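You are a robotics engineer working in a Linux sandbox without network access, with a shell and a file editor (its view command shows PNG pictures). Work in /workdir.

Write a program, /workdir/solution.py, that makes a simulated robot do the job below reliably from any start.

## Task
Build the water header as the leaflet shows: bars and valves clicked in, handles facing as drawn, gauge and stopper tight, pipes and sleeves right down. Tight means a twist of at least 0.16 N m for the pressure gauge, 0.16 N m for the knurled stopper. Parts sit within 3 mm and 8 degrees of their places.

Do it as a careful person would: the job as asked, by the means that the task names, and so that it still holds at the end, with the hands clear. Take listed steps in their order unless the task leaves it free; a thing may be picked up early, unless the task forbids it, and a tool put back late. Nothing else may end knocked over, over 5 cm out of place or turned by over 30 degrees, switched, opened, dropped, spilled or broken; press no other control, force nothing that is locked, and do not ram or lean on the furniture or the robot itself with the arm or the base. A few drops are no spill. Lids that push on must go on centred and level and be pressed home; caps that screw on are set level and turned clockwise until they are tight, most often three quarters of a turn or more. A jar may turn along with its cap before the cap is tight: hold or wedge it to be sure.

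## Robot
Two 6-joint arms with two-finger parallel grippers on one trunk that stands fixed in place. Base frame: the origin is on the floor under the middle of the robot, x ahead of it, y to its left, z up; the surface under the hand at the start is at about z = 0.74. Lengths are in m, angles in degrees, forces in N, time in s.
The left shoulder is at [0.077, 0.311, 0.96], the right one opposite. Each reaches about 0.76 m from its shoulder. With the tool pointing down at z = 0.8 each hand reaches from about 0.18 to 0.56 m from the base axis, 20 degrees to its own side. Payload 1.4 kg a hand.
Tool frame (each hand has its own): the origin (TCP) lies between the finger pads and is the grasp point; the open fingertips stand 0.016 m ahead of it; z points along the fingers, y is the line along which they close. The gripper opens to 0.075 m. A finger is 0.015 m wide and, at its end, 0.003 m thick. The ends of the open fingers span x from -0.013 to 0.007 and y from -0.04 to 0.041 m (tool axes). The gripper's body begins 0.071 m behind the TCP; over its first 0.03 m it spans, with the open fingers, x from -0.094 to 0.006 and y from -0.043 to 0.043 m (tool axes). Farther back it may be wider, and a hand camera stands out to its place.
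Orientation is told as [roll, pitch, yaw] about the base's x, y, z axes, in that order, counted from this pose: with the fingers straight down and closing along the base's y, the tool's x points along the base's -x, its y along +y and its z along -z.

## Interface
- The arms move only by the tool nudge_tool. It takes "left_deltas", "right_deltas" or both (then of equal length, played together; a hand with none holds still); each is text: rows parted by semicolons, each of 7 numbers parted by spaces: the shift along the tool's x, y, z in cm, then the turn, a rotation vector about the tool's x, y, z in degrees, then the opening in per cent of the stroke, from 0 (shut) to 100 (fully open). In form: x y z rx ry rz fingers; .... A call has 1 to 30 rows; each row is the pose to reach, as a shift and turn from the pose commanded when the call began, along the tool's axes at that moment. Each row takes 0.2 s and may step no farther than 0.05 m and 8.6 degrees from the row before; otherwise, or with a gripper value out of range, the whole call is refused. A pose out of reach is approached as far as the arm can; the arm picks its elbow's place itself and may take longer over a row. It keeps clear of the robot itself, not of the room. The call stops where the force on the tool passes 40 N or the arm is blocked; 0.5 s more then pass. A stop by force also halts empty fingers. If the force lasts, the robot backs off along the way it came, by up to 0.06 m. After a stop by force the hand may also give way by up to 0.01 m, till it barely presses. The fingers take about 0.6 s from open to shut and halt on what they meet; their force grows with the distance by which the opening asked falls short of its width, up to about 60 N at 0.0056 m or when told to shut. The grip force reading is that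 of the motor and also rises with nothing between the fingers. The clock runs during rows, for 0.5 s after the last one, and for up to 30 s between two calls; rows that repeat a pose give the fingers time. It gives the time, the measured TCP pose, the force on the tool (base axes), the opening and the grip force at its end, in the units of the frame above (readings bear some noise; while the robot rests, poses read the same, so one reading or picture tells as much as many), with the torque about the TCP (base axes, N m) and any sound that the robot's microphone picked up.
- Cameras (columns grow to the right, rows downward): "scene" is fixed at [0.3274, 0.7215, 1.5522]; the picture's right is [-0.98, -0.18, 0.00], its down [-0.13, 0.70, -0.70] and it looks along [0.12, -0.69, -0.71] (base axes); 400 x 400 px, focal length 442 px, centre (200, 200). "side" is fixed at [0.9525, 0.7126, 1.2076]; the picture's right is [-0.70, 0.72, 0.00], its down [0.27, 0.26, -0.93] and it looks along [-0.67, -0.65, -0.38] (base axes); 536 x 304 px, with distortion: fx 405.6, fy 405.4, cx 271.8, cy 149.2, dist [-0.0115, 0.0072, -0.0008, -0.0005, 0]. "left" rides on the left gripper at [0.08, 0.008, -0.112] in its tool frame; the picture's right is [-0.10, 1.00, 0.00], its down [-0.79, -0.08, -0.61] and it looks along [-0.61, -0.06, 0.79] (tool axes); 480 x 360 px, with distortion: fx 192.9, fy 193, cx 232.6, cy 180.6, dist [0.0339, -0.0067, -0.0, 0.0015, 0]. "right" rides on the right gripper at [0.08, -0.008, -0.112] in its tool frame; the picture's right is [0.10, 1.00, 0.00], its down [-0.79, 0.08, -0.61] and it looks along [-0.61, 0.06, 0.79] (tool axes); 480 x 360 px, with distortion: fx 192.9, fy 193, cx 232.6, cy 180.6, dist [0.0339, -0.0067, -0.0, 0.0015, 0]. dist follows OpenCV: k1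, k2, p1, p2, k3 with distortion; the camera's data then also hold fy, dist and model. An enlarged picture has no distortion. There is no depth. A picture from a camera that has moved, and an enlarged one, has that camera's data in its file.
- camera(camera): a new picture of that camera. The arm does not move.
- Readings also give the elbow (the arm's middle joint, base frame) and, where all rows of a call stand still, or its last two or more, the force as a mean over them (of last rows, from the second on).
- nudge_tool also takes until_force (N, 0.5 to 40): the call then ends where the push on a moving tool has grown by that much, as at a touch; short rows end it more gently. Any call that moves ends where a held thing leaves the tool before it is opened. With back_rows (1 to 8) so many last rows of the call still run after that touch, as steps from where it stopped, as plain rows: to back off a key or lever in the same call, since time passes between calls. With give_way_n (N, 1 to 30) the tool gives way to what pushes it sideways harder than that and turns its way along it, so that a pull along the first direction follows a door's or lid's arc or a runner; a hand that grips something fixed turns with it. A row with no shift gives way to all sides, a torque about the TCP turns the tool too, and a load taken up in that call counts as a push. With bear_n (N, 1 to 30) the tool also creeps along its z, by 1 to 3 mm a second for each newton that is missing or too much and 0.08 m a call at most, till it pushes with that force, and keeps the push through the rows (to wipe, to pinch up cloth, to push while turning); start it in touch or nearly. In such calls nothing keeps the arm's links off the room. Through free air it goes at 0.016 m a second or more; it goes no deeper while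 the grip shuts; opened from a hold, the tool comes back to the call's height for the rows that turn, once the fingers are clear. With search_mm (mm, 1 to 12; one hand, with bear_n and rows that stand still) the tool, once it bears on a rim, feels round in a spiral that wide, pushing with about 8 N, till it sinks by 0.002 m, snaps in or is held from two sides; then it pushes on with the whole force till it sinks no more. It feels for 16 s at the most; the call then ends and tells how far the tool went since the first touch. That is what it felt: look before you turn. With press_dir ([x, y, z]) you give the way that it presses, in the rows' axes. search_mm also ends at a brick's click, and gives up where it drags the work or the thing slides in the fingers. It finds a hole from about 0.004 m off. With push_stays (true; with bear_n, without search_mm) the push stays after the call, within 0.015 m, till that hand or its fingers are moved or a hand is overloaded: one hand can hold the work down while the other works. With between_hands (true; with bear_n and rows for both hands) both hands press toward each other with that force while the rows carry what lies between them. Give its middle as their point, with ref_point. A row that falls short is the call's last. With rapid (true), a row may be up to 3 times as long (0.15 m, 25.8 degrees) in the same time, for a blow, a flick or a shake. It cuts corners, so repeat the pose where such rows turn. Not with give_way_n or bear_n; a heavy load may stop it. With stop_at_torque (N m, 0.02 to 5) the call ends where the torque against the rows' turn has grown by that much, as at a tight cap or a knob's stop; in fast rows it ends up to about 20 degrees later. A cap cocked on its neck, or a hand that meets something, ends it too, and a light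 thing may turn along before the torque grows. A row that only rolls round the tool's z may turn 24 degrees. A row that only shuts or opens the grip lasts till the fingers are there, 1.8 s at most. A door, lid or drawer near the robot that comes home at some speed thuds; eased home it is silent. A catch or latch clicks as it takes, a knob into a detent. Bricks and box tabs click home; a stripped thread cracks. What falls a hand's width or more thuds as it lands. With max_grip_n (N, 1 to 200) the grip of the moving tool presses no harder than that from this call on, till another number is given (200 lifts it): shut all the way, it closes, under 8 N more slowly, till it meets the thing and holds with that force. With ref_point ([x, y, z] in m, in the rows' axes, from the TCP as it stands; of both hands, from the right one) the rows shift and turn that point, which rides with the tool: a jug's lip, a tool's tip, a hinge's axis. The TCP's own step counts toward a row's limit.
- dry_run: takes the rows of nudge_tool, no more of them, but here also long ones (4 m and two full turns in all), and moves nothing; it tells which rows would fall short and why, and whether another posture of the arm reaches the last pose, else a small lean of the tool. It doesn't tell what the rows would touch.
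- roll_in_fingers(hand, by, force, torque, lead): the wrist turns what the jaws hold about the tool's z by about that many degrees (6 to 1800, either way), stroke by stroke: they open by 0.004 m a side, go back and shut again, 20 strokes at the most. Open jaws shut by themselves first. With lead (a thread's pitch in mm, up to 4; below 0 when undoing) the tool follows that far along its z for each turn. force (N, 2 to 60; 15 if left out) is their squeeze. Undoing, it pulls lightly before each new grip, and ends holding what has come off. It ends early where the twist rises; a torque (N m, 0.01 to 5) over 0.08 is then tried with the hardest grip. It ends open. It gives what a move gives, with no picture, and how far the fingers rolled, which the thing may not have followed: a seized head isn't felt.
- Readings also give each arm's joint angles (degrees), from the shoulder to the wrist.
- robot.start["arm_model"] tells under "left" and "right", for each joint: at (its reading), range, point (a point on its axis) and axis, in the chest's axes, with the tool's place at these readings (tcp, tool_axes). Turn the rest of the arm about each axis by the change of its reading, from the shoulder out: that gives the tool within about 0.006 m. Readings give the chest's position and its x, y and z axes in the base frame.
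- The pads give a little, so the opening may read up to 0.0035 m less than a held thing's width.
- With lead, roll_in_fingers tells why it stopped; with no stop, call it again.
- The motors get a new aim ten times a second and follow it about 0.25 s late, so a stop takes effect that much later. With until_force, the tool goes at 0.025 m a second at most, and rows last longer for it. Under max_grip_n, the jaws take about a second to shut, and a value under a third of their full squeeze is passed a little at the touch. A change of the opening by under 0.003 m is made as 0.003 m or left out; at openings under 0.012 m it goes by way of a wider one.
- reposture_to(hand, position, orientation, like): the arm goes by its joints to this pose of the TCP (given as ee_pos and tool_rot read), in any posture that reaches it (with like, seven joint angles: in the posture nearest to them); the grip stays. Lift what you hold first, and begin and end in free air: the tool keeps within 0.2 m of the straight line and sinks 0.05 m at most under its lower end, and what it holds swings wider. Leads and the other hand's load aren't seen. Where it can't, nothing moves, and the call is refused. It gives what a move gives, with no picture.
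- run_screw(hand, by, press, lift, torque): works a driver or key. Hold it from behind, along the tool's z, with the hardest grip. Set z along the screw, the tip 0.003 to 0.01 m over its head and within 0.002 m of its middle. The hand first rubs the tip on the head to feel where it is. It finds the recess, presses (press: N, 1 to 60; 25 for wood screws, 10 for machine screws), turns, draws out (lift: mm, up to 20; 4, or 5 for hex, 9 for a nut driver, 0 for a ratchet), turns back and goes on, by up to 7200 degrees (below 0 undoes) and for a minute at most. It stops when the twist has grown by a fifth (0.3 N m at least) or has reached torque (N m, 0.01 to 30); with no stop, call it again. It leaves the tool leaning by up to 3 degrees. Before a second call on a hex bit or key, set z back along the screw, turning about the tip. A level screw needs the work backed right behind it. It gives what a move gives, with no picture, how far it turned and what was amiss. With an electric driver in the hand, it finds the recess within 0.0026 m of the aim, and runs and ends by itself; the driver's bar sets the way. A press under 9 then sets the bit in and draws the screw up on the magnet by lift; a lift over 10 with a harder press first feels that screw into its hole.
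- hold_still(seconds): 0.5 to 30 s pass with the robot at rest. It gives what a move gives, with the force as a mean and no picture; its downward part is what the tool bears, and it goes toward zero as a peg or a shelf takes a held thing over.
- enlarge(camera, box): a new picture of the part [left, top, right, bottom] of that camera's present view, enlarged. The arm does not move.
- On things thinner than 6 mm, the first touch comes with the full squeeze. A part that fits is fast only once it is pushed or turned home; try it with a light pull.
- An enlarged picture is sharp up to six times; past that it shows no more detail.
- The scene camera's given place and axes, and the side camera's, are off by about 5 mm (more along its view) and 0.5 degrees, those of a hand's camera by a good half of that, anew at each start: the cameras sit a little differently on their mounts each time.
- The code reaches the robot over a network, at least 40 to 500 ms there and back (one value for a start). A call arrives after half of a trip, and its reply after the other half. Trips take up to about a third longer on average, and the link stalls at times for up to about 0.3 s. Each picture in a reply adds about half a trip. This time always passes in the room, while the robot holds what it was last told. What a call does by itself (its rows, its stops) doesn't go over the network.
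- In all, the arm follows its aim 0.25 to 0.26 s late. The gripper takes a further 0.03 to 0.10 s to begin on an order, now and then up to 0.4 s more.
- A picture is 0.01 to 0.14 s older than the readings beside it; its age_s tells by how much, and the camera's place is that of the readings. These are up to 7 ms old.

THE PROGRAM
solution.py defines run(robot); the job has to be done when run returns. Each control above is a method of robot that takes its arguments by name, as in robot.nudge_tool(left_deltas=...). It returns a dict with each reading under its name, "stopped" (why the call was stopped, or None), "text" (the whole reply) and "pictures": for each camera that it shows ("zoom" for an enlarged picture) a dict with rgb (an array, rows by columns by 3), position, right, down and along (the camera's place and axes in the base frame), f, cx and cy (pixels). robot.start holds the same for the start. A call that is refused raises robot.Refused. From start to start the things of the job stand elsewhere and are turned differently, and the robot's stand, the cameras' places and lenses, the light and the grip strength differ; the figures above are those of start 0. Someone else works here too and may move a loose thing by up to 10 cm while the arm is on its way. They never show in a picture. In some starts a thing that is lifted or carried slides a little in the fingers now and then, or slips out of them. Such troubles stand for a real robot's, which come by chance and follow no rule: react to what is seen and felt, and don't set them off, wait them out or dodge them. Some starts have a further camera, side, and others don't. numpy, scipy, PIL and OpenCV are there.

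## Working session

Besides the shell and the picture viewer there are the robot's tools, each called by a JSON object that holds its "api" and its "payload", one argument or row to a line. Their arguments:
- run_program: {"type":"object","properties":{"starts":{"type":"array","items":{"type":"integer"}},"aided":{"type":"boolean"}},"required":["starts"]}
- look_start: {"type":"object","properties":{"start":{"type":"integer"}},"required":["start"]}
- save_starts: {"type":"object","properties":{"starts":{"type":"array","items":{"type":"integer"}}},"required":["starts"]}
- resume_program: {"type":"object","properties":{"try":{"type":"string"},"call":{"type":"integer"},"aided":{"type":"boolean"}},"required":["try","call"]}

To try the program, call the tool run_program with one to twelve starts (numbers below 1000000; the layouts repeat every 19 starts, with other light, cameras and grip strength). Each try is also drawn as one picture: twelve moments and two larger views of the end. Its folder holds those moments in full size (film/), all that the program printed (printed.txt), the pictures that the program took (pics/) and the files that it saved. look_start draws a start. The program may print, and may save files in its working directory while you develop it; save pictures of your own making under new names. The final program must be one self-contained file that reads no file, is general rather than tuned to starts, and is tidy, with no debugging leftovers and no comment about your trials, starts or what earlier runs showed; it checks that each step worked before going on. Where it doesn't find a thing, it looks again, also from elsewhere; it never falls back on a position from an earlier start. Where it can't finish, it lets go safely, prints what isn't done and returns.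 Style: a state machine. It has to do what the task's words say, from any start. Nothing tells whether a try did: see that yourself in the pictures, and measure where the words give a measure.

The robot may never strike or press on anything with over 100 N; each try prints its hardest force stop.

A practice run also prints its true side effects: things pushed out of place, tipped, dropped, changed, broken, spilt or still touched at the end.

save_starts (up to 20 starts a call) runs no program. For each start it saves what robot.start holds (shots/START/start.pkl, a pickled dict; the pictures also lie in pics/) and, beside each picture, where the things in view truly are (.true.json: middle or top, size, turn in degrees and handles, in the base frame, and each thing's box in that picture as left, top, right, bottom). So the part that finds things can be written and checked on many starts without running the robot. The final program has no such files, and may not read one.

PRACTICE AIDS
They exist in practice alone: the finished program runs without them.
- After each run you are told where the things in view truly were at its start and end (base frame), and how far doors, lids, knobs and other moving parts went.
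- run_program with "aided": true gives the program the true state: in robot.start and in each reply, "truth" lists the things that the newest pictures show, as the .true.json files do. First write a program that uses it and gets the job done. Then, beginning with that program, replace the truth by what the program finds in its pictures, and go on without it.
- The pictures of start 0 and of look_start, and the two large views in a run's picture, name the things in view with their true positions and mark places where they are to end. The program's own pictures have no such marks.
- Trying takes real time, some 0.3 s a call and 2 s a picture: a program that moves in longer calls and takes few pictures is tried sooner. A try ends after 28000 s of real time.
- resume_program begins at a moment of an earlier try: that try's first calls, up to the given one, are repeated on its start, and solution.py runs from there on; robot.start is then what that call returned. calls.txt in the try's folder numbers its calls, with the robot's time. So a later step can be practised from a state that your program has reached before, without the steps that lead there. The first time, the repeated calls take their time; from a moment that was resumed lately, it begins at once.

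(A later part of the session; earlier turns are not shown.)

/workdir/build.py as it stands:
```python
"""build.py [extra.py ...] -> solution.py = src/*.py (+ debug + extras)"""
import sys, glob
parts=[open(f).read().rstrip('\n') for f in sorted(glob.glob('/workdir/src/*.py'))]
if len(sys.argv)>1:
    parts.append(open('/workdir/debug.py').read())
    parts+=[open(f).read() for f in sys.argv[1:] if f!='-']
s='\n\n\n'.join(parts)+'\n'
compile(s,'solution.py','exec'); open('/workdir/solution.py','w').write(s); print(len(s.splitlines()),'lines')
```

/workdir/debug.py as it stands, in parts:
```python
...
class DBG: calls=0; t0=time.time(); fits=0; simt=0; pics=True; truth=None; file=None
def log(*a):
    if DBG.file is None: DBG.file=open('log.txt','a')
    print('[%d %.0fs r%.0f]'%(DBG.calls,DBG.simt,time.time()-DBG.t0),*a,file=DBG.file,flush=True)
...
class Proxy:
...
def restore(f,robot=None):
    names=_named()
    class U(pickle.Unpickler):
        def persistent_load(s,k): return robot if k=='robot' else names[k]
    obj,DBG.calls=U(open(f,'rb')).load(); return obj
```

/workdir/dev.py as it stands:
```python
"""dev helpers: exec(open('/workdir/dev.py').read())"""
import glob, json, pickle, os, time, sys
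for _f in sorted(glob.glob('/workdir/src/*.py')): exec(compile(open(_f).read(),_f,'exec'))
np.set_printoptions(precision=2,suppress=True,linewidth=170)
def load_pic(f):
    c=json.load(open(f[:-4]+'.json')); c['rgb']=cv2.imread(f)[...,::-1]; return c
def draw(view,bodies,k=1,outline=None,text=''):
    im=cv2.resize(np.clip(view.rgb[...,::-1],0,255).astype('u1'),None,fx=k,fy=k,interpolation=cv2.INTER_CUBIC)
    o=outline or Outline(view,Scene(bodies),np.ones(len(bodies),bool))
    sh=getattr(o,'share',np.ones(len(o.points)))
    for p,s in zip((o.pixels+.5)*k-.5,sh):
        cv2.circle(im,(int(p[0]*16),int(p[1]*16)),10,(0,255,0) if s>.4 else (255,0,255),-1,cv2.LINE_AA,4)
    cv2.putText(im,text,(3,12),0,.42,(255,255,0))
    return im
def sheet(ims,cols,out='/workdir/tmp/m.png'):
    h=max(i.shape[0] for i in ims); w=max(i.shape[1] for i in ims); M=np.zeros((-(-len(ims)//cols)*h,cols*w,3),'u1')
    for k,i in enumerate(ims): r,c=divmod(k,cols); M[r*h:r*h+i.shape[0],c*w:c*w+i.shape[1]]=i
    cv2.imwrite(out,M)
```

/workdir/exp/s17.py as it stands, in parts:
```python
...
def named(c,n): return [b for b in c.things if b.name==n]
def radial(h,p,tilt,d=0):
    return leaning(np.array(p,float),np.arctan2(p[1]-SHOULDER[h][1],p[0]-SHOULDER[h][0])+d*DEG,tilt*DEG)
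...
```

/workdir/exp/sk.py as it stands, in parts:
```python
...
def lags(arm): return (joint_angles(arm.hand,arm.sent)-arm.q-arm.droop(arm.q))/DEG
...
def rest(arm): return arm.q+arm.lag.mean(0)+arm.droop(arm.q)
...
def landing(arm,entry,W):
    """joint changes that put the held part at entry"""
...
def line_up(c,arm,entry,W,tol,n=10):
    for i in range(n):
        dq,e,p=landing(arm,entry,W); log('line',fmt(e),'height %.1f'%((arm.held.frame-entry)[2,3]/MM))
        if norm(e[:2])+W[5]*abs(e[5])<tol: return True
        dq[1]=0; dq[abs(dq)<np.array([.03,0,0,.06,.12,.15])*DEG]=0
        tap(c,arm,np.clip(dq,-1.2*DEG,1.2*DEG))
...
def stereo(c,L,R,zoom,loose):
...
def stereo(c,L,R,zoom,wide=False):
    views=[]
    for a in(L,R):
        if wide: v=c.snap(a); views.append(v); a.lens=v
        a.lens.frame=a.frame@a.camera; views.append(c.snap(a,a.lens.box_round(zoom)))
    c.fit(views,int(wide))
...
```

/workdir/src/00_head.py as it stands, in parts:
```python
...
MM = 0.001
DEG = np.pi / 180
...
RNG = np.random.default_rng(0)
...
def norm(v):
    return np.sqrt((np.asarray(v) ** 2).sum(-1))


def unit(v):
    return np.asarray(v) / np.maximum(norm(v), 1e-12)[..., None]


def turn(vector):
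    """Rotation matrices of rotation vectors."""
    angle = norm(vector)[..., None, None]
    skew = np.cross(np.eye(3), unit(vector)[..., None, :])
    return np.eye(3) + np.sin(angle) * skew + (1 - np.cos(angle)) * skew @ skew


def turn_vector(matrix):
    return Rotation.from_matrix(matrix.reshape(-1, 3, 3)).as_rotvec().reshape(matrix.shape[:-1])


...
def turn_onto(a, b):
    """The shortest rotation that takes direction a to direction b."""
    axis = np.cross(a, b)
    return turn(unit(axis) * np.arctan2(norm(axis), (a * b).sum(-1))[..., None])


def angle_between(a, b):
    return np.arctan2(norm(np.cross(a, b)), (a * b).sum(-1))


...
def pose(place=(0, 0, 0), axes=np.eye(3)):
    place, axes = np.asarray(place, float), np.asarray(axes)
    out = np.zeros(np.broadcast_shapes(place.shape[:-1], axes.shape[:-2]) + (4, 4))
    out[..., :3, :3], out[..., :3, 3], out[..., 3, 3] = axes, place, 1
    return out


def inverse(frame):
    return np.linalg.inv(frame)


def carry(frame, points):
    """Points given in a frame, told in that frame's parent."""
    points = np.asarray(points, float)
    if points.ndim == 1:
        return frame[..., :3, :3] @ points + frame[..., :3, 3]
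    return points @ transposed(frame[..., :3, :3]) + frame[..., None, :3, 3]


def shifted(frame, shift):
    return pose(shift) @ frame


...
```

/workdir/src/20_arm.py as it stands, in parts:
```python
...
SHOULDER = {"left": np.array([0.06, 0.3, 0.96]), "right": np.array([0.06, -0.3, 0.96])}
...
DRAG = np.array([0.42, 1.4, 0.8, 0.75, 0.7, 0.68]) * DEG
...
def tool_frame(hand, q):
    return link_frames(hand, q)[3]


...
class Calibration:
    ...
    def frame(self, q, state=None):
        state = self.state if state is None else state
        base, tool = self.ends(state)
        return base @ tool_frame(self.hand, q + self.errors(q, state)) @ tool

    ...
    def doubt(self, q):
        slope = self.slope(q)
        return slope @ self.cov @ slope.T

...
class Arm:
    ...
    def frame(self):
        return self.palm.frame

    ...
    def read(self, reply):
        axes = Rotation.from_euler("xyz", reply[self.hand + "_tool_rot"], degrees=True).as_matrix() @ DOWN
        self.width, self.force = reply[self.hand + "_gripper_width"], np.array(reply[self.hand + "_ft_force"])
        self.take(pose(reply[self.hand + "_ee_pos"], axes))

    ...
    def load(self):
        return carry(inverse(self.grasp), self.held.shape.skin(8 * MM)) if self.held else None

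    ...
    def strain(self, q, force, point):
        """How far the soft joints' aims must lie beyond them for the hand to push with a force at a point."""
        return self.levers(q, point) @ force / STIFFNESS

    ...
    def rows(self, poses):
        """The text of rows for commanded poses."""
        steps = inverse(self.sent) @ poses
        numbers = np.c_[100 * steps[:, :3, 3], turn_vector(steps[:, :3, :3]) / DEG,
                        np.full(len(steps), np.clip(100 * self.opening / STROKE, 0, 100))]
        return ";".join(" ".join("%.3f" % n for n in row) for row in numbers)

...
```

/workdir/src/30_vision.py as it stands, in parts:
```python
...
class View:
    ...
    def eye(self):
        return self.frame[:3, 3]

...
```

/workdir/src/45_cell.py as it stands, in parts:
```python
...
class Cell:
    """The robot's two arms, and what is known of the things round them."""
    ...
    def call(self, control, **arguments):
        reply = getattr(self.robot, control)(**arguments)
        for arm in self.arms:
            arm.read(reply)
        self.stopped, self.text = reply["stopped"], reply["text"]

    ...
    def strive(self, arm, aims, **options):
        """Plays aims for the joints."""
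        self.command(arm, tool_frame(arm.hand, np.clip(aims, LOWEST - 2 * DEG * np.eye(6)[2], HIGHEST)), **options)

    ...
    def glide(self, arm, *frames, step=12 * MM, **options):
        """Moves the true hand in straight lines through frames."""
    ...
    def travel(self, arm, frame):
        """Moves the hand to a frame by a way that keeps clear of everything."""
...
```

View /workdir/tmp/m.png

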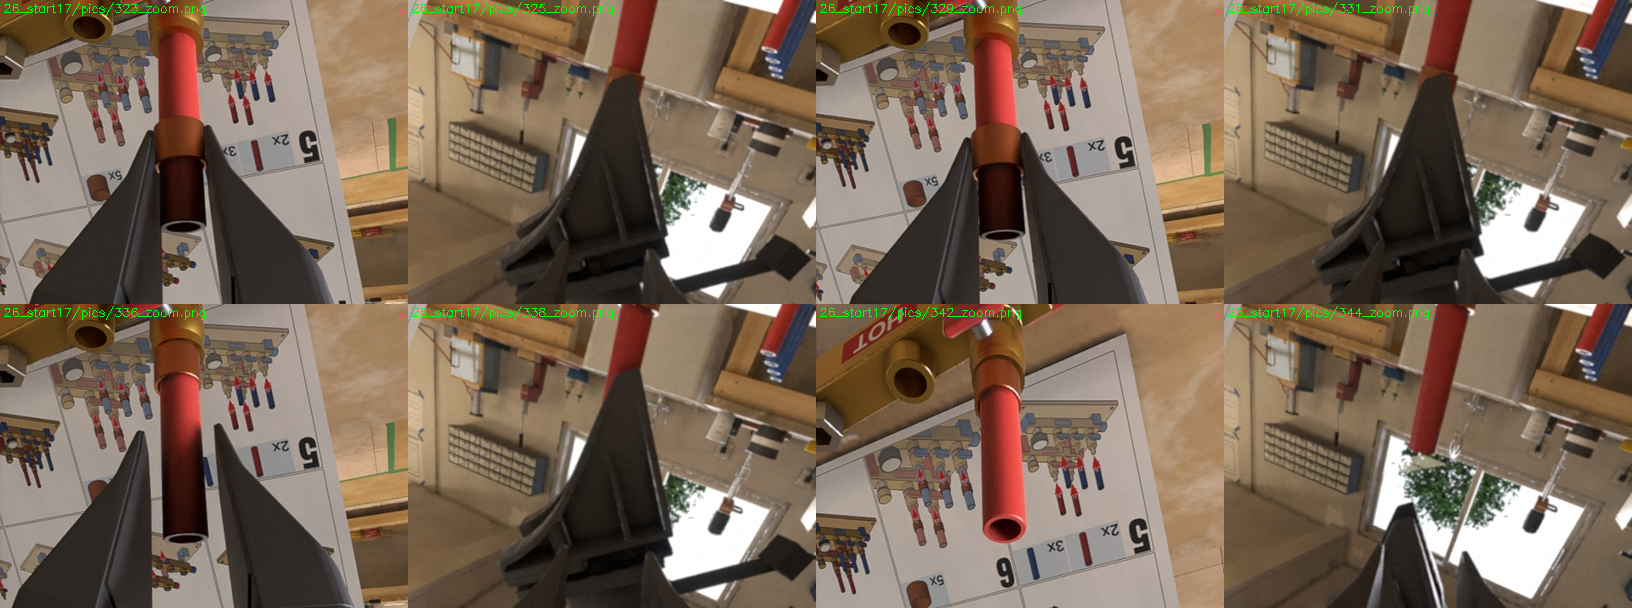

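```bash
cd /workdir
cat > exp/e14.py <<'EOF'
def run(robot):
    robot=Proxy(robot); DBG.pics=False
    c=restore('/workdir/runs/022_start17/ck/0232_sleevehover.pkl',robot); L,R=c.arms
    s=L.held; p=named(c,'red pipe stub')[1]; mouth=p.frame@pose([0,0,.08]); zoom=carry(mouth,np.vstack([np.eye(3),-np.eye(3)])*.025)
    out=unit((s.middle-SHOULDER['left'])*[1,1,0]); side=np.cross(Z,out); B=np.array([out,side,Z]); W=np.array([1,1,1,.025,.025,.005])
    def e(): return B@(s.frame[:3,3]-carry(p.frame,[0,0,.08]))/MM
    def entry(off,tilt):
        F=p.frame@pose([0,0,.08]); return pose(F[:3,3]+np.array(off)@B*MM,turn(-tilt*DEG*side)@turn_onto(s.frame[:3,2],F[:3,2])@s.frame[:3,:3])
    def see(n):
        p.cov=p.cov+doubt(.3,.01,.3,.01); s.cov=s.cov+doubt(.1,.1,.5,.01); stereo(c,L,R,zoom); log('SEE',n,e(),'tilt %.1f'%(angle_between(s.frame[:3,2],p.frame[:3,2])/DEG),lags(L))
    for off,tilt in(((0,0,0),0),((-1.2,0,0),7),((-1.2,.8,0),7),((-2,-.8,0),7),((-1.5,0,0),12),((-1.5,1,0),12)):
        c.glide(L,shifted(L.frame,.014*Z)); c.glide(L,shifted(entry(off,tilt),[.001,0,.007])@L.grasp,step=.006); see('hover')
        for i in range(3):
            line_up(c,L,entry(off,tilt),W,.0004,6); see('lined')
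            if norm(landing(L,entry(off,tilt),W)[1][:2])<.0005: break
        dq,_,pp=landing(L,shifted(entry(off,tilt),-(.008 if tilt==0 else .004)*Z),W); base=rest(L); d=np.eye(6)[1]*(pp-L.q+(L.lag[1]-L.lag[0])/2)
        c.strive(L,np.array([base+d]*2)); see('dropped %s %s'%(off,tilt))
        if tilt:
            for A in(1.6,2.2,2.8,3.4):
                base=L.q+d*0+np.eye(6)[1]*2.2*DEG; c.strive(L,np.array([base-np.eye(6)[3]*A*DEG,base-np.eye(6)[3]*.5*DEG])); see('pulse %s'%A)
                if e()[2]<-2.5 or e()[0]>2: break
EOF
python build.py exp/s17.py exp/sk.py exp/e14.py
```

```text
1419 lines
```

{"api": "resume_program", "payload": {
  "try": "022_start17",
  "call": 232,
  "aided": true
}}

```text
start 17: the program ran to its end; ended at 385 s after 151 calls; force stops 0; side effects: mf ring4 is still touched; picture: runs/027_start17/film.png
truly, at the start (base frame, m): blue pipe stub middle [0.524, 0.539, 0.796], turned -82.0 degrees; copper sleeve middle [0.389, -0.329, 0.764], turned -91.0 degrees; blue pipe stub middle [0.53, 0.49, 0.796], turned -82.0 degrees; copper sleeve middle [0.391, -0.279, 0.764], turned -91.0 degrees; blue pipe stub middle [0.537, 0.44, 0.796], turned -82.0 degrees; copper sleeve middle [0.392, -0.229, 0.764], turned -91.0 degrees; red pipe stub middle [0.543, 0.391, 0.796], turned -82.0 degrees; copper sleeve middle [0.393, -0.179, 0.764], turned -91.0 degrees; red pipe stub middle [0.55, 0.341, 0.796], turned -82.0 degrees; copper sleeve middle [0.394, -0.129, 0.764], turned -91.0 degrees; cold water bar middle [0.389, 0.289, 0.77], turned 75.0 degrees; blue handled valve middle [0.463, -0.131, 0.778], turned -91.0 degrees; blue handled valve middle [0.462, -0.181, 0.778], turned -91.0 degrees; blue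 handled valve middle [0.461, -0.231, 0.778], turned -91.0 degrees; hot water bar middle [0.462, 0.431, 0.777], turned -82.0 degrees; red handled valve middle [0.459, -0.281, 0.778], turned -91.0 degrees
truly, at the end (base frame, m): blue pipe stub middle [0.523, 0.539, 0.796], turned -82.0 degrees; copper sleeve middle [0.389, -0.329, 0.764], turned -91.0 degrees; blue pipe stub middle [0.53, 0.49, 0.796], turned -82.0 degrees; copper sleeve middle [0.39, -0.279, 0.764], turned -91.0 degrees; blue pipe stub middle [0.537, 0.44, 0.796], turned -82.0 degrees; copper sleeve middle [0.392, -0.229, 0.764], turned -91.0 degrees; red pipe stub middle [0.543, 0.391, 0.796], turned -82.0 degrees; copper sleeve middle [0.393, -0.179, 0.764], turned -91.0 degrees; red pipe stub middle [0.603, 0.144, 0.898], turned -90.0 degrees; copper sleeve middle [0.606, 0.145, 0.948], turned -80.0 degrees; cold water bar middle [0.39, 0.289, 0.77], turned 77.0 degrees; blue handled valve middle [0.463, -0.131, 0.778], turned -91.0 degrees; blue handled valve middle [0.462, -0.181, 0.778], turned -91.0 degrees; blue handled valve middle [0.461, -0.231, 0.778], turned -91.0 degrees; hot water bar middle [0.602, 0.098, 0.803], turned -90.0 degrees; red handled valve middle [0.596, 0.145, 0.844], turned -93.0 degrees
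```

```bash
cd /workdir && ./L 027 330 | grep "SEE"
```

```text
[236 281s r132] SEE hover [ 0.23 -1.22 13.91] tilt 0.9 [ 0.47  2.67 -0.43  0.04  0.82  0.66]
[244 288s r144] SEE lined [-0.66  0.06 11.31] tilt 1.0 [ 0.13  0.42 -0.6   0.46  0.19 -0.03]
[248 290s r150] SEE lined [ 0.33  0.05 11.95] tilt 1.5 [ 0.07  0.37 -0.36  0.47  0.11 -0.  ]
[251 292s r153] SEE dropped (0, 0, 0) 0 [ 0.29  0.09 -5.07] tilt 0.7 [ 0.1   2.06 -0.69  0.65  0.13  0.02]
[255 295s r162] SEE hover [ 2.4  -0.31  2.84] tilt 6.8 [ 0.13 -1.37  0.53 -0.3  -0.38 -0.01]
[259 298s r167] SEE lined [-1.88 -0.49  2.01] tilt 6.5 [ 0.08  0.29 -0.46  0.54  0.09  0.19]
[267 305s r180] SEE lined [-1.8  -0.27  3.  ] tilt 6.9 [ 0.24  0.33 -0.49  0.54  0.22 -0.04]
[275 312s r192] SEE lined [-1.01 -0.37  3.78] tilt 7.5 [ 0.07  0.23 -0.36  0.44  0.14 -0.05]
[278 313s r196] SEE dropped (-1.2, 0, 0) 7 [-0.95 -0.39  3.84] tilt 7.7 [ 0.06  2.52 -0.55  0.53  0.17 -0.02]
[281 315s r200] SEE pulse 1.6 [-0.22 -0.38  2.68] tilt 7.8 [ 0.03  2.08 -0.02 -0.18  0.   -0.  ]
[284 316s r203] SEE pulse 2.2 [ 3.25 -0.28  4.52] tilt 8.6 [-0.02  2.22 -0.07  0.59 -0.02 -0.01]
[288 319s r210] SEE hover [ 0.18 -0.26 12.  ] tilt 7.8 [ 0.19  1.81  0.73  0.91 -0.42  0.63]
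[296 326s r223] SEE lined [-0.44  1.61 11.82] tilt 7.8 [ 0.14  0.37 -0.51  0.42  0.17 -0.08]
[302 331s r232] SEE lined [-0.76  0.27 11.84] tilt 8.0 [ 0.09  0.17 -0.09  0.21  0.16 -0.07]
[305 332s r236] SEE dropped (-1.2, 0.8, 0) 7 [-0.63  0.24 -0.23] tilt 6.7 [ 0.07  2.28 -0.77  0.58  0.19 -0.  ]
[308 334s r241] SEE pulse 1.6 [2.37 0.22 1.36] tilt 7.5 [ 0.09  2.11  0.1   0.38  0.01 -0.01]
[312 337s r247] SEE hover [-0.86  0.09  1.38] tilt 6.1 [-0.23 -1.58 -0.01 -0.   -0.61 -0.08]
[316 339s r252] SEE lined [-1.57  0.51 -0.16] tilt 5.8 [ 0.08  0.17 -0.39  0.47  0.24  0.06]
[324 346s r265] SEE lined [-0.77 -1.53 -0.18] tilt 6.0 [ 0.13  0.15 -0.34  0.56  0.15 -0.02]
[329 350s r272] SEE lined [-1.63 -0.78 -0.36] tilt 5.9 [ 0.    0.13 -0.33  0.46  0.06 -0.02]
[332 351s r276] SEE dropped (-2, -0.8, 0) 7 [-1.7  -0.84 -0.67] tilt 6.0 [-0.03  2.13 -0.58  0.53  0.11 -0.  ]
[335 353s r279] SEE pulse 1.6 [ 1.27 -0.77  0.78] tilt 6.8 [ 0.04  2.22 -0.03  0.29  0.04 -0.03]
[338 354s r283] SEE pulse 2.2 [ 5.   -0.64  1.22] tilt 8.2 [0.05 2.1  0.06 0.54 0.03 0.03]
[342 357s r289] SEE hover [ 0.83 -0.64 11.73] tilt 12.8 [ 0.13 -1.29  0.55 -0.24 -0.5   0.87]
[346 360s r295] SEE lined [-0.84  1.93 11.24] tilt 12.3 [ 0.09  0.23 -0.2   0.51  0.24 -0.14]
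[350 362s r301] SEE lined [-1.61 -0.43 11.26] tilt 11.7 [ 0.06  0.22 -0.13  0.28  0.13  0.  ]
[353 364s r305] SEE dropped (-1.5, 0, 0) 12 [-0.51 -0.02 -2.8 ] tilt 10.4 [-0.01  1.98 -0.42  0.87  0.18 -0.02]
[356 365s r309] SEE pulse 1.6 [ 1.29 -0.25 -2.8 ] tilt 11.5 [ 0.05  2.1  -0.03  0.25  0.03  0.01]
[360 368s r315] SEE hover [0.83 1.05 6.27] tilt 12.0 [ 0.1  -1.42  0.72 -0.55 -0.45  0.91]
[366 373s r325] SEE lined [-0.89 -0.25  5.18] tilt 11.7 [ 0.14  0.17 -0.19  0.4   0.22 -0.07]
[374 380s r337] SEE lined [-1.41  1.27  5.28] tilt 11.6 [ 0.07  0.18 -0.21  0.29  0.16 -0.06]
[377 381s r341] SEE dropped (-1.5, 1, 0) 12 [-1.92  1.14 -0.12] tilt 11.1 [ 0.07  2.28 -0.39  0.4   0.08  0.01]
[380 383s r345] SEE pulse 1.6 [1.32 1.27 0.89] tilt 11.9 [ 0.15  2.27 -0.11  0.42  0.05 -0.02]
[383 384s r348] SEE pulse 2.2 [3.79 1.4  1.3 ] tilt 12.1 [-0.01  2.02  0.03  0.29 -0.03  0.03]
```

```bash
cd /workdir && cat > exp/e14.py <<'EOF'
def run(robot):
    robot=Proxy(robot); DBG.pics=False
    c=restore('/workdir/runs/022_start17/ck/0232_sleevehover.pkl',robot); L,R=c.arms
    s=L.held; p=named(c,'red pipe stub')[1]; mouth=p.frame@pose([0,0,.08]); zoom=carry(mouth,np.vstack([np.eye(3),-np.eye(3)])*.025)
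    out=unit((s.middle-SHOULDER['left'])*[1,1,0]); side=np.cross(Z,out); B=np.array([out,side,Z]); W=np.array([1,1,1,.015,.015,.005]); J=np.eye(6)
    def e(): return B@(s.frame[:3,3]-carry(p.frame,[0,0,.08]))/MM
    def entry(off,tilt):
        F=p.frame@pose([0,0,.08]); return pose(F[:3,3]+np.array(off)@B*MM,turn(tilt*DEG*out)@turn_onto(s.frame[:3,2],F[:3,2])@s.frame[:3,:3])
    def see(n):
        p.cov=p.cov+doubt(.3,.01,.3,.01); s.cov=s.cov+doubt(.1,.1,.5,.01); stereo(c,L,R,zoom); log('SEE',n,e(),'tilt',B@turn_vector(turn_onto(p.frame[:3,2],s.frame[:3,2]))/DEG,lags(L),'pipe',B@(carry(p.frame,[0,0,.08])-mouth[:3,3])/MM)
    for off,tilt in(((0,-1.3,0),8),((.7,-1.3,0),8),((-.7,-1.3,0),8),((0,-1.8,0),12),((1,-1.8,0),12),((-1,-1.8,0),12),((0,-1,0),4),((.4,-1,0),4)):
        c.glide(L,shifted(L.frame,.02*Z),step=.007); c.glide(L,shifted(entry(off,tilt),[.001,0,.01])@L.grasp,step=.006); see('hover')
        for i in range(2):
            line_up(c,L,entry(off,tilt),W,.0005,6); see('lined')
            if norm(landing(L,entry(off,tilt),W)[1][:2])<.0006: break
        dq,_,pp=landing(L,entry(off,tilt),W); base=rest(L); st=L.strain(L.q,-2.2*Z,carry(inverse(L.frame),s.frame[:3,3]))
        d=J[1]*(pp-L.q+2.0*DEG)+st
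        c.strive(L,np.array([base+d*k for k in(.5,.8,1,1)])); see('dropped %s %s'%(off,tilt))
        for A in(.7,1.0,1.4):
            if e()[2]<-3 or e()[1]>1.5: break
            c.strive(L,np.array([base+d+J[0]*A*DEG*k for k in(.7,.85,1)])); see('sweep %s'%A)
EOF
python build.py exp/s17.py exp/sk.py exp/e14.py
```

```text
1419 lines
```

{"api": "resume_program", "payload": {
  "try": "022_start17",
  "call": 232,
  "aided": true
}}

```text
start 17: the program ran to its end; ended at 422 s after 200 calls; force stops 0; side effects: mf ring4 is still touched; picture: runs/028_start17/film.png
truly, at the start (base frame, m): blue pipe stub middle [0.524, 0.539, 0.796], turned -82.0 degrees; copper sleeve middle [0.389, -0.329, 0.764], turned -91.0 degrees; blue pipe stub middle [0.53, 0.49, 0.796], turned -82.0 degrees; copper sleeve middle [0.391, -0.279, 0.764], turned -91.0 degrees; blue pipe stub middle [0.537, 0.44, 0.796], turned -82.0 degrees; copper sleeve middle [0.392, -0.229, 0.764], turned -91.0 degrees; red pipe stub middle [0.543, 0.391, 0.796], turned -82.0 degrees; copper sleeve middle [0.393, -0.179, 0.764], turned -91.0 degrees; red pipe stub middle [0.55, 0.341, 0.796], turned -82.0 degrees; copper sleeve middle [0.394, -0.129, 0.764], turned -91.0 degrees; cold water bar middle [0.389, 0.289, 0.77], turned 75.0 degrees; blue handled valve middle [0.463, -0.131, 0.778], turned -91.0 degrees; blue handled valve middle [0.462, -0.181, 0.778], turned -91.0 degrees; blue handled valve middle [0.461, -0.231, 0.778], turned -91.0 degrees; hot water bar middle [0.462, 0.431, 0.777], turned -82.0 degrees; red handled valve middle [0.459, -0.281, 0.778], turned -91.0 degrees
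truly, at the end (base frame, m): blue pipe stub middle [0.523, 0.539, 0.796], turned -82.0 degrees; copper sleeve middle [0.389, -0.329, 0.764], turned -91.0 degrees; blue pipe stub middle [0.53, 0.49, 0.796], turned -82.0 degrees; copper sleeve middle [0.39, -0.279, 0.764], turned -91.0 degrees; blue pipe stub middle [0.537, 0.44, 0.796], turned -82.0 degrees; copper sleeve middle [0.392, -0.229, 0.764], turned -91.0 degrees; red pipe stub middle [0.543, 0.391, 0.796], turned -82.0 degrees; copper sleeve middle [0.393, -0.179, 0.764], turned -91.0 degrees; red pipe stub middle [0.605, 0.146, 0.898], turned -90.0 degrees; copper sleeve middle [0.607, 0.147, 0.946], turned -66.0 degrees; cold water bar middle [0.39, 0.289, 0.77], turned 77.0 degrees; blue handled valve middle [0.463, -0.131, 0.778], turned -91.0 degrees; blue handled valve middle [0.462, -0.181, 0.778], turned -91.0 degrees; blue handled valve middle [0.461, -0.231, 0.778], turned -91.0 degrees; hot water bar middle [0.602, 0.098, 0.803], turned -90.0 degrees; red handled valve middle [0.596, 0.145, 0.844], turned -93.0 degrees
```

```bash
cd /workdir && ./L 028 330 | grep "SEE" | grep -v hover
```

```text
[244 288s r18] SEE lined [-1.53 -0.64 13.46] tilt [ 8.25 -0.68  0.16] [-0.01  0.42 -0.52  0.47 -0.05 -0.02] pipe [ 0.13 -0.11 -0.02]
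[248 291s r23] SEE lined [ 0.   -2.16 14.17] tilt [ 8.04 -1.48  0.15] [-0.09  0.29 -0.27  0.52 -0.15 -0.03] pipe [0.28 0.21 0.02]
[251 293s r28] SEE dropped (0, -1.3, 0) 8 [-1.37 -1.92 -1.4 ] tilt [8.33 0.27 0.13] [ 0.07  3.11 -0.16  2.11  0.27 -0.04] pipe [ 0.83 -0.1  -0.03]
[254 294s r33] SEE sweep 0.7 [-1.38  1.21  0.29] tilt [7.92 0.19 0.1 ] [ 0.41  3.09 -0.1   2.08  0.19 -0.09] pipe [ 0.98 -0.08 -0.2 ]
[257 296s r38] SEE sweep 1.0 [-1.44  1.79  1.01] tilt [ 7.87 -0.27  0.08] [ 0.6   3.12 -0.21  2.18  0.17 -0.11] pipe [ 1.18  0.14 -0.28]
[267 304s r53] SEE lined [ 1.48 -1.93 11.  ] tilt [ 7.98 -0.7   0.1 ] [-0.03  0.41 -0.16  0.42  0.03  0.  ] pipe [ 0.68  0.14 -0.16]
[275 312s r66] SEE lined [-1.58 -1.81  0.85] tilt [8.22 0.93 0.12] [ 0.09  0.37 -0.94  0.44  0.01  0.03] pipe [ 0.69 -0.03 -0.14]
[278 314s r70] SEE dropped (0.7, -1.3, 0) 8 [-1.22 -1.86 -1.64] tilt [8.25 0.82 0.09] [-0.09  3.33 -0.34  2.33  0.23 -0.16] pipe [ 1.23 -0.04 -0.15]
[281 315s r75] SEE sweep 0.7 [-2.37  0.22 -0.39] tilt [8.09 0.92 0.06] [ 0.33  3.23 -0.09  2.17  0.24 -0.13] pipe [ 1.63  0.09 -0.2 ]
[284 317s r79] SEE sweep 1.0 [-2.41  0.2   0.37] tilt [7.76 0.71 0.04] [ 0.59  3.19 -0.03  2.16  0.25 -0.13] pipe [ 1.74  0.3  -0.24]
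[287 319s r83] SEE sweep 1.4 [-2.27  0.64  0.48] tilt [7.6  0.63 0.03] [ 0.9   3.3  -0.29  2.31  0.25 -0.16] pipe [ 1.75  0.5  -0.28]
[294 323s r93] SEE lined [ 0.39 -2.21  0.53] tilt [8.45 1.22 0.09] [-0.12  0.55 -0.62  0.72 -0.07 -0.12] pipe [ 1.12  0.8  -0.24]
[302 330s r107] SEE lined [-0.27  0.31 -8.45] tilt [7.98 2.38 0.12] [-0.08  0.56 -0.67  0.49  0.02 -0.03] pipe [ 0.61  0.32 -0.25]
[305 332s r112] SEE dropped (-0.7, -1.3, 0) 8 [-0.08  0.21 -9.57] tilt [7.93 2.59 0.13] [-0.    2.53 -0.15  1.71  0.35 -0.02] pipe [ 0.53  0.21 -0.25]
[313 338s r124] SEE lined [ 0.17 -1.07  3.71] tilt [12.05 -0.57  0.12] [-0.07  0.61 -0.3   0.44  0.13  0.1 ] pipe [ 0.93  0.05 -0.3 ]
[321 344s r136] SEE lined [ 1.72 -3.25  7.65] tilt [11.42 -1.31  0.09] [0.01 0.54 0.05 0.4  0.16 0.12] pipe [ 1.02  0.24 -0.3 ]
[324 346s r140] SEE dropped (0, -1.8, 0) 12 [ 1.25 -3.1  -0.86] tilt [11.98  0.16  0.1 ] [-0.02  3.23  0.27  1.55  0.48 -0.1 ] pipe [ 1.12  0.16 -0.33]
[327 348s r145] SEE sweep 0.7 [ 1.43 -0.47 -0.37] tilt [12.68  0.36  0.1 ] [ 0.4   3.21  0.32  1.51  0.46 -0.08] pipe [ 1.14  0.15 -0.34]
[330 350s r149] SEE sweep 1.0 [ 1.42 -0.33 -0.17] tilt [13.92  0.36  0.09] [ 0.63  3.2   0.34  1.51  0.44 -0.1 ] pipe [ 1.21  0.57 -0.36]
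[333 351s r154] SEE sweep 1.4 [1.65 1.5  0.06] tilt [13.96  0.54  0.11] [ 0.87  3.14  0.4   1.58  0.48 -0.11] pipe [ 1.25  0.49 -0.37]
[340 356s r163] SEE lined [ 1.56 -1.05  4.6 ] tilt [10.88  0.18  0.07] [-0.04  0.56 -0.66  0.58  0.16  0.45] pipe [ 1.38  0.09 -0.38]
[344 359s r169] SEE lined [ 1.26 -0.86  0.69] tilt [12.24  0.45  0.07] [-0.07  0.4  -0.87  0.7   0.    0.02] pipe [ 1.31 -0.08 -0.37]
[347 361s r173] SEE dropped (1, -1.8, 0) 12 [ 0.76 -0.7  -2.28] tilt [12.9   1.02  0.07] [ 0.03  3.29 -0.12  1.6   0.46 -0.02] pipe [ 1.24 -0.26 -0.39]
[350 362s r178] SEE sweep 0.7 [ 0.83  1.12 -2.31] tilt [12.51  1.19  0.08] [ 0.44  3.22 -0.02  1.53  0.43 -0.07] pipe [ 1.25 -0.25 -0.38]
[353 364s r182] SEE sweep 1.0 [ 1.    1.54 -1.71] tilt [12.3   1.26  0.1 ] [ 0.69  3.2   0.05  1.5   0.44 -0.07] pipe [ 1.24 -0.3  -0.38]
[363 372s r197] SEE lined [-0.83 -1.63  6.28] tilt [11.54  0.02  0.13] [-0.04  0.34 -0.16  0.25  0.05  0.09] pipe [ 1.17 -0.5  -0.44]
[366 374s r202] SEE dropped (-1, -1.8, 0) 12 [ 0.46 -1.57 -1.21] tilt [12.09  0.23  0.11] [ 0.06  3.08 -0.08  2.53  0.44 -0.03] pipe [ 1.99 -0.75 -0.48]
[369 375s r206] SEE sweep 0.7 [ 0.05  1.08 -1.41] tilt [12.41 -0.21 -0.  ] [ 0.52  3.15 -0.34  2.75  0.68 -0.06] pipe [ 2.42 -0.74 -0.49]
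[372 377s r210] SEE sweep 1.0 [ 0.15  1.91 -0.85] tilt [11.74 -0.53 -0.06] [ 0.71  3.15 -0.41  2.8   0.63 -0.05] pipe [ 2.53 -0.99 -0.49]
[384 388s r230] SEE lined [ 1.25 -0.7   0.88] tilt [ 3.35 -0.55 -0.02] [ 0.03  0.41 -0.4   0.8   0.07  0.1 ] pipe [ 3.1  -1.21 -0.5 ]
[392 394s r243] SEE lined [ 0.57 -2.46  6.76] tilt [ 4.07 -0.66 -0.01] [0.22 0.33 0.16 0.2  0.08 0.08] pipe [ 3.06 -1.01 -0.52]
[395 396s r247] SEE dropped (0, -1, 0) 4 [ 3.72 -2.74 -0.59] tilt [ 4.38 -0.54 -0.04] [0.05 2.85 0.73 1.68 0.16 0.  ] pipe [ 2.45 -0.93 -0.49]
[398 398s r252] SEE sweep 0.7 [ 3.94 -2.13 -0.36] tilt [ 4.38 -0.93 -0.05] [ 0.67  2.73  0.92  1.59  0.19 -0.03] pipe [ 2.53 -0.93 -0.5 ]
[401 400s r256] SEE sweep 1.0 [ 3.83 -2.24 -0.1 ] tilt [ 3.52 -0.67 -0.05] [ 0.91  2.71  0.96  1.58  0.23 -0.  ] pipe [ 2.66 -0.75 -0.51]
[404 402s r261] SEE sweep 1.4 [ 4.07 -0.77  0.04] tilt [ 2.86 -0.54 -0.04] [ 1.02  2.72  1.    1.54 -0.13 -0.03] pipe [ 2.56 -0.63 -0.51]
[413 408s r274] SEE lined [ 1.56 -2.31  6.19] tilt [ 2.98  0.98 -0.  ] [ 0.08  0.33  0.03  0.31  0.23 -0.06] pipe [ 1.84  0.07 -0.5 ]
[420 414s r284] SEE lined [ 1.04 -1.51  2.87] tilt [ 3.63  1.41 -0.  ] [0.09 0.26 0.05 0.26 0.15 0.07] pipe [ 1.85  0.13 -0.5 ]
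[423 416s r289] SEE dropped (0.4, -1, 0) 4 [ 0.04 -1.55 -0.68] tilt [ 4.16  1.85 -0.01] [ 0.08  3.29 -0.04  1.71  0.18 -0.01] pipe [ 2.27  0.12 -0.53]
[426 418s r293] SEE sweep 0.7 [ 0.34  1.39 -1.03] tilt [ 3.86  1.68 -0.02] [ 0.42  3.3  -0.23  1.95  0.08 -0.04] pipe [ 2.51 -0.08 -0.53]
[429 420s r296] SEE sweep 1.0 [0.43 1.3  0.36] tilt [ 3.85  1.48 -0.03] [ 0.6   3.29 -0.19  1.95  0.06 -0.03] pipe [ 2.57  0.44 -0.56]
[432 421s r301] SEE sweep 1.4 [0.79 2.88 0.64] tilt [ 3.43  1.24 -0.03] [ 0.78  3.09  0.16  1.85  0.05 -0.  ] pipe [ 2.77  0.59 -0.58]
```

```bash
cd /workdir && cat > tmp/a.py <<'EOF'
exec(open('/workdir/dev.py').read())
L=pickle.load(open('data/id17/log.pkl','rb')); print(type(L),len(L)); 
print({k:(v if k not in('text','pictures','truth') else '..') for k,v in (L[3] if isinstance(L[3],dict) else L[3][-1]).items()} if True else '')
EOF
python tmp/a.py | cut -c1-1800; cat exp/ident.py | head -50; python - <<'EOF'
import pickle
s=pickle.load(open('/workdir/shots/0/start.pkl','rb')); print(s.keys()); print(s['arm_model']['left']); print(s['left_joint angles'], s['left_elbow'])
EOF
```

```text
<class 'list'> 224
HANDPTS=np.array([[0,0,.016],[.0,.045,.0],[0,-.045,0],[.095,0,-.123],[-.094,.045,-.055],[-.094,-.045,-.055],[-.044,0,-.19]])
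def safe(T):
    P=HANDPTS@T[:3,:3].T+T[:3,3]
    return P[:,2].min()>.865 and P[:,0].max()<.63 and P[:,0].min()>.2 and P[:,1].min()>-.5
def run(robot):
    a=A(robot); rng=np.random.default_rng(int(abs(robot.start['left_ee_pos'][2])*1e4))
    np.set_printoptions(precision=2,suppress=True,linewidth=170)
    out=open('notes.txt','w')
    park={'left':aim('left',[.25,.55,1.05],10),'right':aim('right',[.27,-.42,1.05],10)}
    a.go(**park)
    for h,sg in(('left',1),('right',-1)):
        n=0
        while n<40:
            P=np.array([rng.uniform(.3,.6),rng.uniform(-.1,.5) if h=='left' else rng.uniform(-.4,.2),rng.uniform(.88,1.0)])
            T=aim(h,P,rng.uniform(-15,65),rng.uniform(-80,80),rng.uniform(-90,90)*rng.integers(2)); q=ik(h,T)
            if q is None or not safe(T): continue
            cam=(T@[.08,0,-.112,1])[:3]; ray=T[:3,:3]@[-np.sin(15*D),0,np.cos(15*D)]
            if ray[2]>-.45: continue
            hit=cam+ray*(.76-cam[2])/ray[2]
            if not(.4<hit[0]<.6 and -.3<hit[1]<.45): continue
            q0=ik(h,a.cmd[h])
            if abs(q-q0).max()>95*D or not all(safe(fk(h,q0+(q-q0)*s)) for s in np.linspace(.1,1,12)): continue
            a.go(**{h:T}); a.pic(h); n+=1
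            if n%4==0:
                T2=fk(h,q+rng.choice([-1,1],6)*np.array([1.5,3,3,3,2.5,3])*D)
                if safe(T2) and ik(h,T2) is not None: a.go(**{h:T2}); a.go(**{h:T}); a.pic(h)
        T=a.cmd[h].copy(); T[2,3]+=.05
        a.go(**{h:T}); a.go(**{h:aim(h,[.4,sg*.25,1.02],20)})
        for g in(100,50,20):
            a.play({h:[a.cmd[h]]},g); a.pic(h,[130,100,340,258])
        a.go(100,**{h:park[h]})
    a.save()
    h='right'
    for P,tilt in(([.51,.05,.89],38),([.42,-.2,.89],5),([.58,.1,.9],52)):
        T=aim(h,P,tilt,-10); qt=ik(h,T); U=T.copy(); U[2,3]+=.02; dq=ik(h,U)-qt
        need=np.array([1.5,4.5,3.5,3.5,2,2.2])*D; run_up=np.where(dq>=0,1,-1)*np.maximum(abs(dq),need)
        print('dq',dq/D,'runup mm',(fk(h,qt+run_up)[:3,3]-T[:3,3])*1e3,file=out)
        a.go(**{h:U}); bias=np.zeros(6)
        for it in range(5):
            a.play({h:[fk(h,qt+bias+run_up*s) for s in(.5,1,1,.7,.4,.2,.05,0,0)]})
            qm=ik(h,a.meas(h)); print(it,'mm',(a.meas(h)[:3,3]-T[:3,3])*1e3,'deg',(qm-qt)/D,'bias',bias/D,file=out)
            bias+=qt-qm
    T=aim(h,[.45,-.1,.95],20); t0=a.last['time_s']
    e=Rot.from_matrix(T[:3,:3]@R0).as_euler('xyz',degrees=True)
    for k in range(2):
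        a.last=robot.reposture_to(hand=h,position=list(T[:3,3]),orientation=list(e)); a.cmd[h]=T
        print('reposture',a.last['time_s']-t0,(a.meas(h)[:3,3]-T[:3,3])*1e3,(ik(h,a.meas(h))-ik(h,T))/D,a.last['text'][:200],file=out); t0=a.last['time_s']
    for s in(1,-1,1,-1):
        a.go(**{h:fk(h,ik(h,T)+s*5*D)}); a.go(**{h:T}); print(s,(ik(h,a.meas(h))-ik(h,T))/D,file=out)
    out.close()
dict_keys(['stopped', 'text', 'time_s', 'left_ee_pos', 'left_tool_rot', 'left_ft_force', 'left_torque', 'left_gripper_width', 'left_gripper_force', 'left_joint angles', 'left_elbow', 'right_ee_pos', 'right_tool_rot', 'right_ft_force', 'right_torque', 'right_gripper_width', 'right_gripper_force', 'right_joint angles', 'right_elbow', 'chest position', 'chest axes', 'pictures', 'arm_model'])
{'at': [-33.45, 5.46, 0.0, 90.3, 84.03, 90.34, -32.84], 'range': [[-148.0, 173.0], [-88.0, 118.0], [0.0, 0.0], [2.0, 175.0], [-88.0, 88.0], [2.0, 178.0], [-118.0, 118.0]], 'point': [[0.06, 0.3, -0.0409], [0.0767, 0.311, 0.0], [0.0767, 0.311, 0.0], [0.0977, 0.3249, 0.2628], [0.3061, 0.4625, 0.2979], [0.3393, 0.4845, 0.2241], [0.3063, 0.463, 0.1886]], 'axis': [[0.0, 0.0, -1.0], [-0.5512, 0.8344, 0.0], [0.0, 0.0, 0.0], [-0.5512, 0.8344, 0.0], [-0.5512, 0.8344, 0.0], [0.8344, 0.5512, 0.0036], [0.0003, -0.007, 1.0]], 'slides': [False, False, False, False, False, False, False], 'tcp': [0.2623, 0.4634, 0.0576], 'tool_axes': [[-0.9999, -0.0107, 0.0002], [-0.0107, 0.9999, 0.007], [-0.0003, 0.007, -1.0]]}
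[-33.5, 5.5, 0.0, 90.3, 84.0, 90.3, -32.8] [0.098, 0.325, 1.2228]Traceback (most recent call last):
  File "/workdir/tmp/a.py", line 3, in <module>
    print({k:(v if k not in('text','pictures','truth') else '..') for k,v in (L[3] if isinstance(L[3],dict) else L[3][-1]).items()} if True else '')
                                                                             ^^^^^^^^^^^^^^^^^^^^^^^^^^^^^^^^^^^^^^^^^^^^^^^^^^^
AttributeError: 'float' object has no attribute 'items'
```

```bash
cd /workdir && cat > exp/e15.py <<'EOF'
def run(robot):
    robot=Proxy(robot); c=Cell(robot); rec=[]; J=np.eye(6)
    for arm,P in zip(c.arms,([.56,.2,.96],[.47,-.15,.90])): c.travel(arm,radial(arm.hand,P,35 if arm.hand=='left' else 20))
    aim=[a.q.copy() for a in c.arms]
    def play(tag,rows):
        k={}
        for a,r in zip(c.arms,rows):
            P=tool_frame(a.hand,np.array(r)); k[a.hand+'_deltas']=a.rows(P); a.sent=P[-1]
        c.call('nudge_tool',**k)
        rec.append((tag,[np.array(r) for r in rows],{k:v for k,v in robot.last.items() if k not in('pictures','truth','text')}))
    def base(j): 
        out=[]
        for a,m in zip(c.arms,aim): m[j]=a.q[j]; out.append(m.copy())
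        return out
    play('start',[[m,m] for m in aim])
    for j,amps in((3,np.arange(1.2,2.7,.15)),(0,np.arange(.4,1.1,.08)),(4,np.arange(.9,2.0,.15))):
        for shape in(0,1):
            for A in amps:
                for s in(1,1,-1,-1):
                    e=J[j]*s*DEG; play(('tap',j,shape,A,s),[[b+e*A,b] if shape==0 else [b+e*A,b-e*DRAG[j]/DEG,b] for b in base(j)])
    for j,back in((3,2.6),(0,1.0),(4,2.0)):
        for n in(1,3):
            for s in(1,-1):
                b0=base(j)
                for i in range(7):
                    t=(DRAG[j]/DEG+RNG.uniform(-.15,.15)); e=J[j]*s*DEG
                    play(('run',j,n,t,s),[[b-e*back]*2+[b+e*(t-x) for x in([0,0] if n==1 else [.6,.3,0,0])] for b in b0])
    pickle.dump(rec,open('rec.pkl','wb'))
EOF
python build.py exp/s17.py exp/sk.py exp/e15.py
```

```text
1426 lines
```

{"api": "run_program", "payload": {
  "starts": [17,3],
  "aided": true
}}

```text
start 17: the program ran to its end; ended at 405 s after 313 calls; force stops 0; side effects: none; picture: runs/029_start17/film.png
truly, at the start (base frame, m): blue pipe stub middle [0.524, 0.539, 0.796], turned -82.0 degrees; copper sleeve middle [0.389, -0.329, 0.764], turned -91.0 degrees; blue pipe stub middle [0.53, 0.49, 0.796], turned -82.0 degrees; copper sleeve middle [0.391, -0.279, 0.764], turned -91.0 degrees; blue pipe stub middle [0.537, 0.44, 0.796], turned -82.0 degrees; copper sleeve middle [0.392, -0.229, 0.764], turned -91.0 degrees; red pipe stub middle [0.543, 0.391, 0.796], turned -82.0 degrees; copper sleeve middle [0.393, -0.179, 0.764], turned -91.0 degrees; red pipe stub middle [0.55, 0.341, 0.796], turned -82.0 degrees; copper sleeve middle [0.394, -0.129, 0.764], turned -91.0 degrees; cold water bar middle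 [0.389, 0.289, 0.77], turned 75.0 degrees; blue handled valve middle [0.463, -0.131, 0.778], turned -91.0 degrees; blue handled valve middle [0.462, -0.181, 0.778], turned -91.0 degrees; blue handled valve middle [0.461, -0.231, 0.778], turned -91.0 degrees; hot water bar middle [0.462, 0.431, 0.777], turned -82.0 degrees; red handled valve middle [0.459, -0.281, 0.778], turned -91.0 degrees
truly, at the end (base frame, m): blue pipe stub middle [0.524, 0.539, 0.796], turned -82.0 degrees; copper sleeve middle [0.389, -0.329, 0.764], turned -91.0 degrees; blue pipe stub middle [0.53, 0.49, 0.796], turned -82.0 degrees; copper sleeve middle [0.391, -0.279, 0.764], turned -91.0 degrees; blue pipe stub middle [0.537, 0.44, 0.796], turned -82.0 degrees; copper sleeve middle [0.392, -0.229, 0.764], turned -91.0 degrees; red pipe stub middle [0.543, 0.391, 0.796], turned -82.0 degrees; copper sleeve middle [0.393, -0.179, 0.764], turned -91.0 degrees; red pipe stub middle [0.55, 0.341, 0.796], turned -82.0 degrees; copper sleeve middle [0.394, -0.129, 0.764], turned -91.0 degrees; cold water bar middle [0.389, 0.289, 0.77], turned 75.0 degrees; blue handled valve middle [0.463, -0.131, 0.778], turned -91.0 degrees; blue handled valve middle [0.462, -0.181, 0.778], turned -91.0 degrees; blue handled valve middle [0.461, -0.231, 0.778], turned -91.0 degrees; hot water bar middle [0.462, 0.431, 0.777], turned -82.0 degrees; red handled valve middle [0.459, -0.281, 0.778], turned -91.0 degrees

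start 3: the program ran to its end; ended at 494 s after 313 calls; force stops 0; side effects: none; picture: runs/029_start3/film.png
truly, at the start (base frame, m): blue pipe stub middle [0.546, 0.499, 0.796], turned -79.0 degrees; copper sleeve middle [0.368, -0.386, 0.764], turned -99.0 degrees; blue pipe stub middle [0.556, 0.45, 0.796], turned -79.0 degrees; copper sleeve middle [0.375, -0.336, 0.764], turned -99.0 degrees; blue pipe stub middle [0.565, 0.401, 0.796], turned -79.0 degrees; copper sleeve middle [0.383, -0.287, 0.764], turned -99.0 degrees; red pipe stub middle [0.574, 0.352, 0.796], turned -79.0 degrees; copper sleeve middle [0.4, -0.209, 0.764], turned -91.0 degrees; red pipe stub middle [0.584, 0.303, 0.796], turned -79.0 degrees; copper sleeve middle [0.495, -0.042, 0.76], turned 164.0 degrees; cold water bar middle [0.369, 0.259, 0.76], turned -65.0 degrees; blue handled valve middle [0.467, -0.199, 0.778], turned -99.0 degrees; blue handled valve middle [0.459, -0.248, 0.778], turned -99.0 degrees; blue handled valve middle [0.451, -0.297, 0.778], turned -99.0 degrees; hot water bar middle [0.491, 0.388, 0.777], turned -79.0 degrees; red handled valve middle [0.443, -0.347, 0.778], turned -99.0 degrees
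truly, at the end (base frame, m): blue pipe stub middle [0.546, 0.499, 0.796], turned -79.0 degrees; copper sleeve middle [0.368, -0.386, 0.764], turned -99.0 degrees; blue pipe stub middle [0.556, 0.45, 0.796], turned -79.0 degrees; copper sleeve middle [0.375, -0.336, 0.764], turned -99.0 degrees; blue pipe stub middle [0.565, 0.401, 0.796], turned -79.0 degrees; copper sleeve middle [0.383, -0.287, 0.764], turned -99.0 degrees; red pipe stub middle [0.574, 0.352, 0.796], turned -79.0 degrees; copper sleeve middle [0.4, -0.209, 0.764], turned -91.0 degrees; red pipe stub middle [0.584, 0.303, 0.796], turned -79.0 degrees; copper sleeve middle [0.495, -0.042, 0.76], turned 164.0 degrees; cold water bar middle [0.369, 0.259, 0.76], turned -65.0 degrees; blue handled valve middle [0.467, -0.199, 0.778], turned -99.0 degrees; blue handled valve middle [0.459, -0.248, 0.778], turned -99.0 degrees; blue handled valve middle [0.451, -0.297, 0.778], turned -99.0 degrees; hot water bar middle [0.491, 0.388, 0.777], turned -79.0 degrees; red handled valve middle [0.443, -0.347, 0.778], turned -99.0 degrees
```

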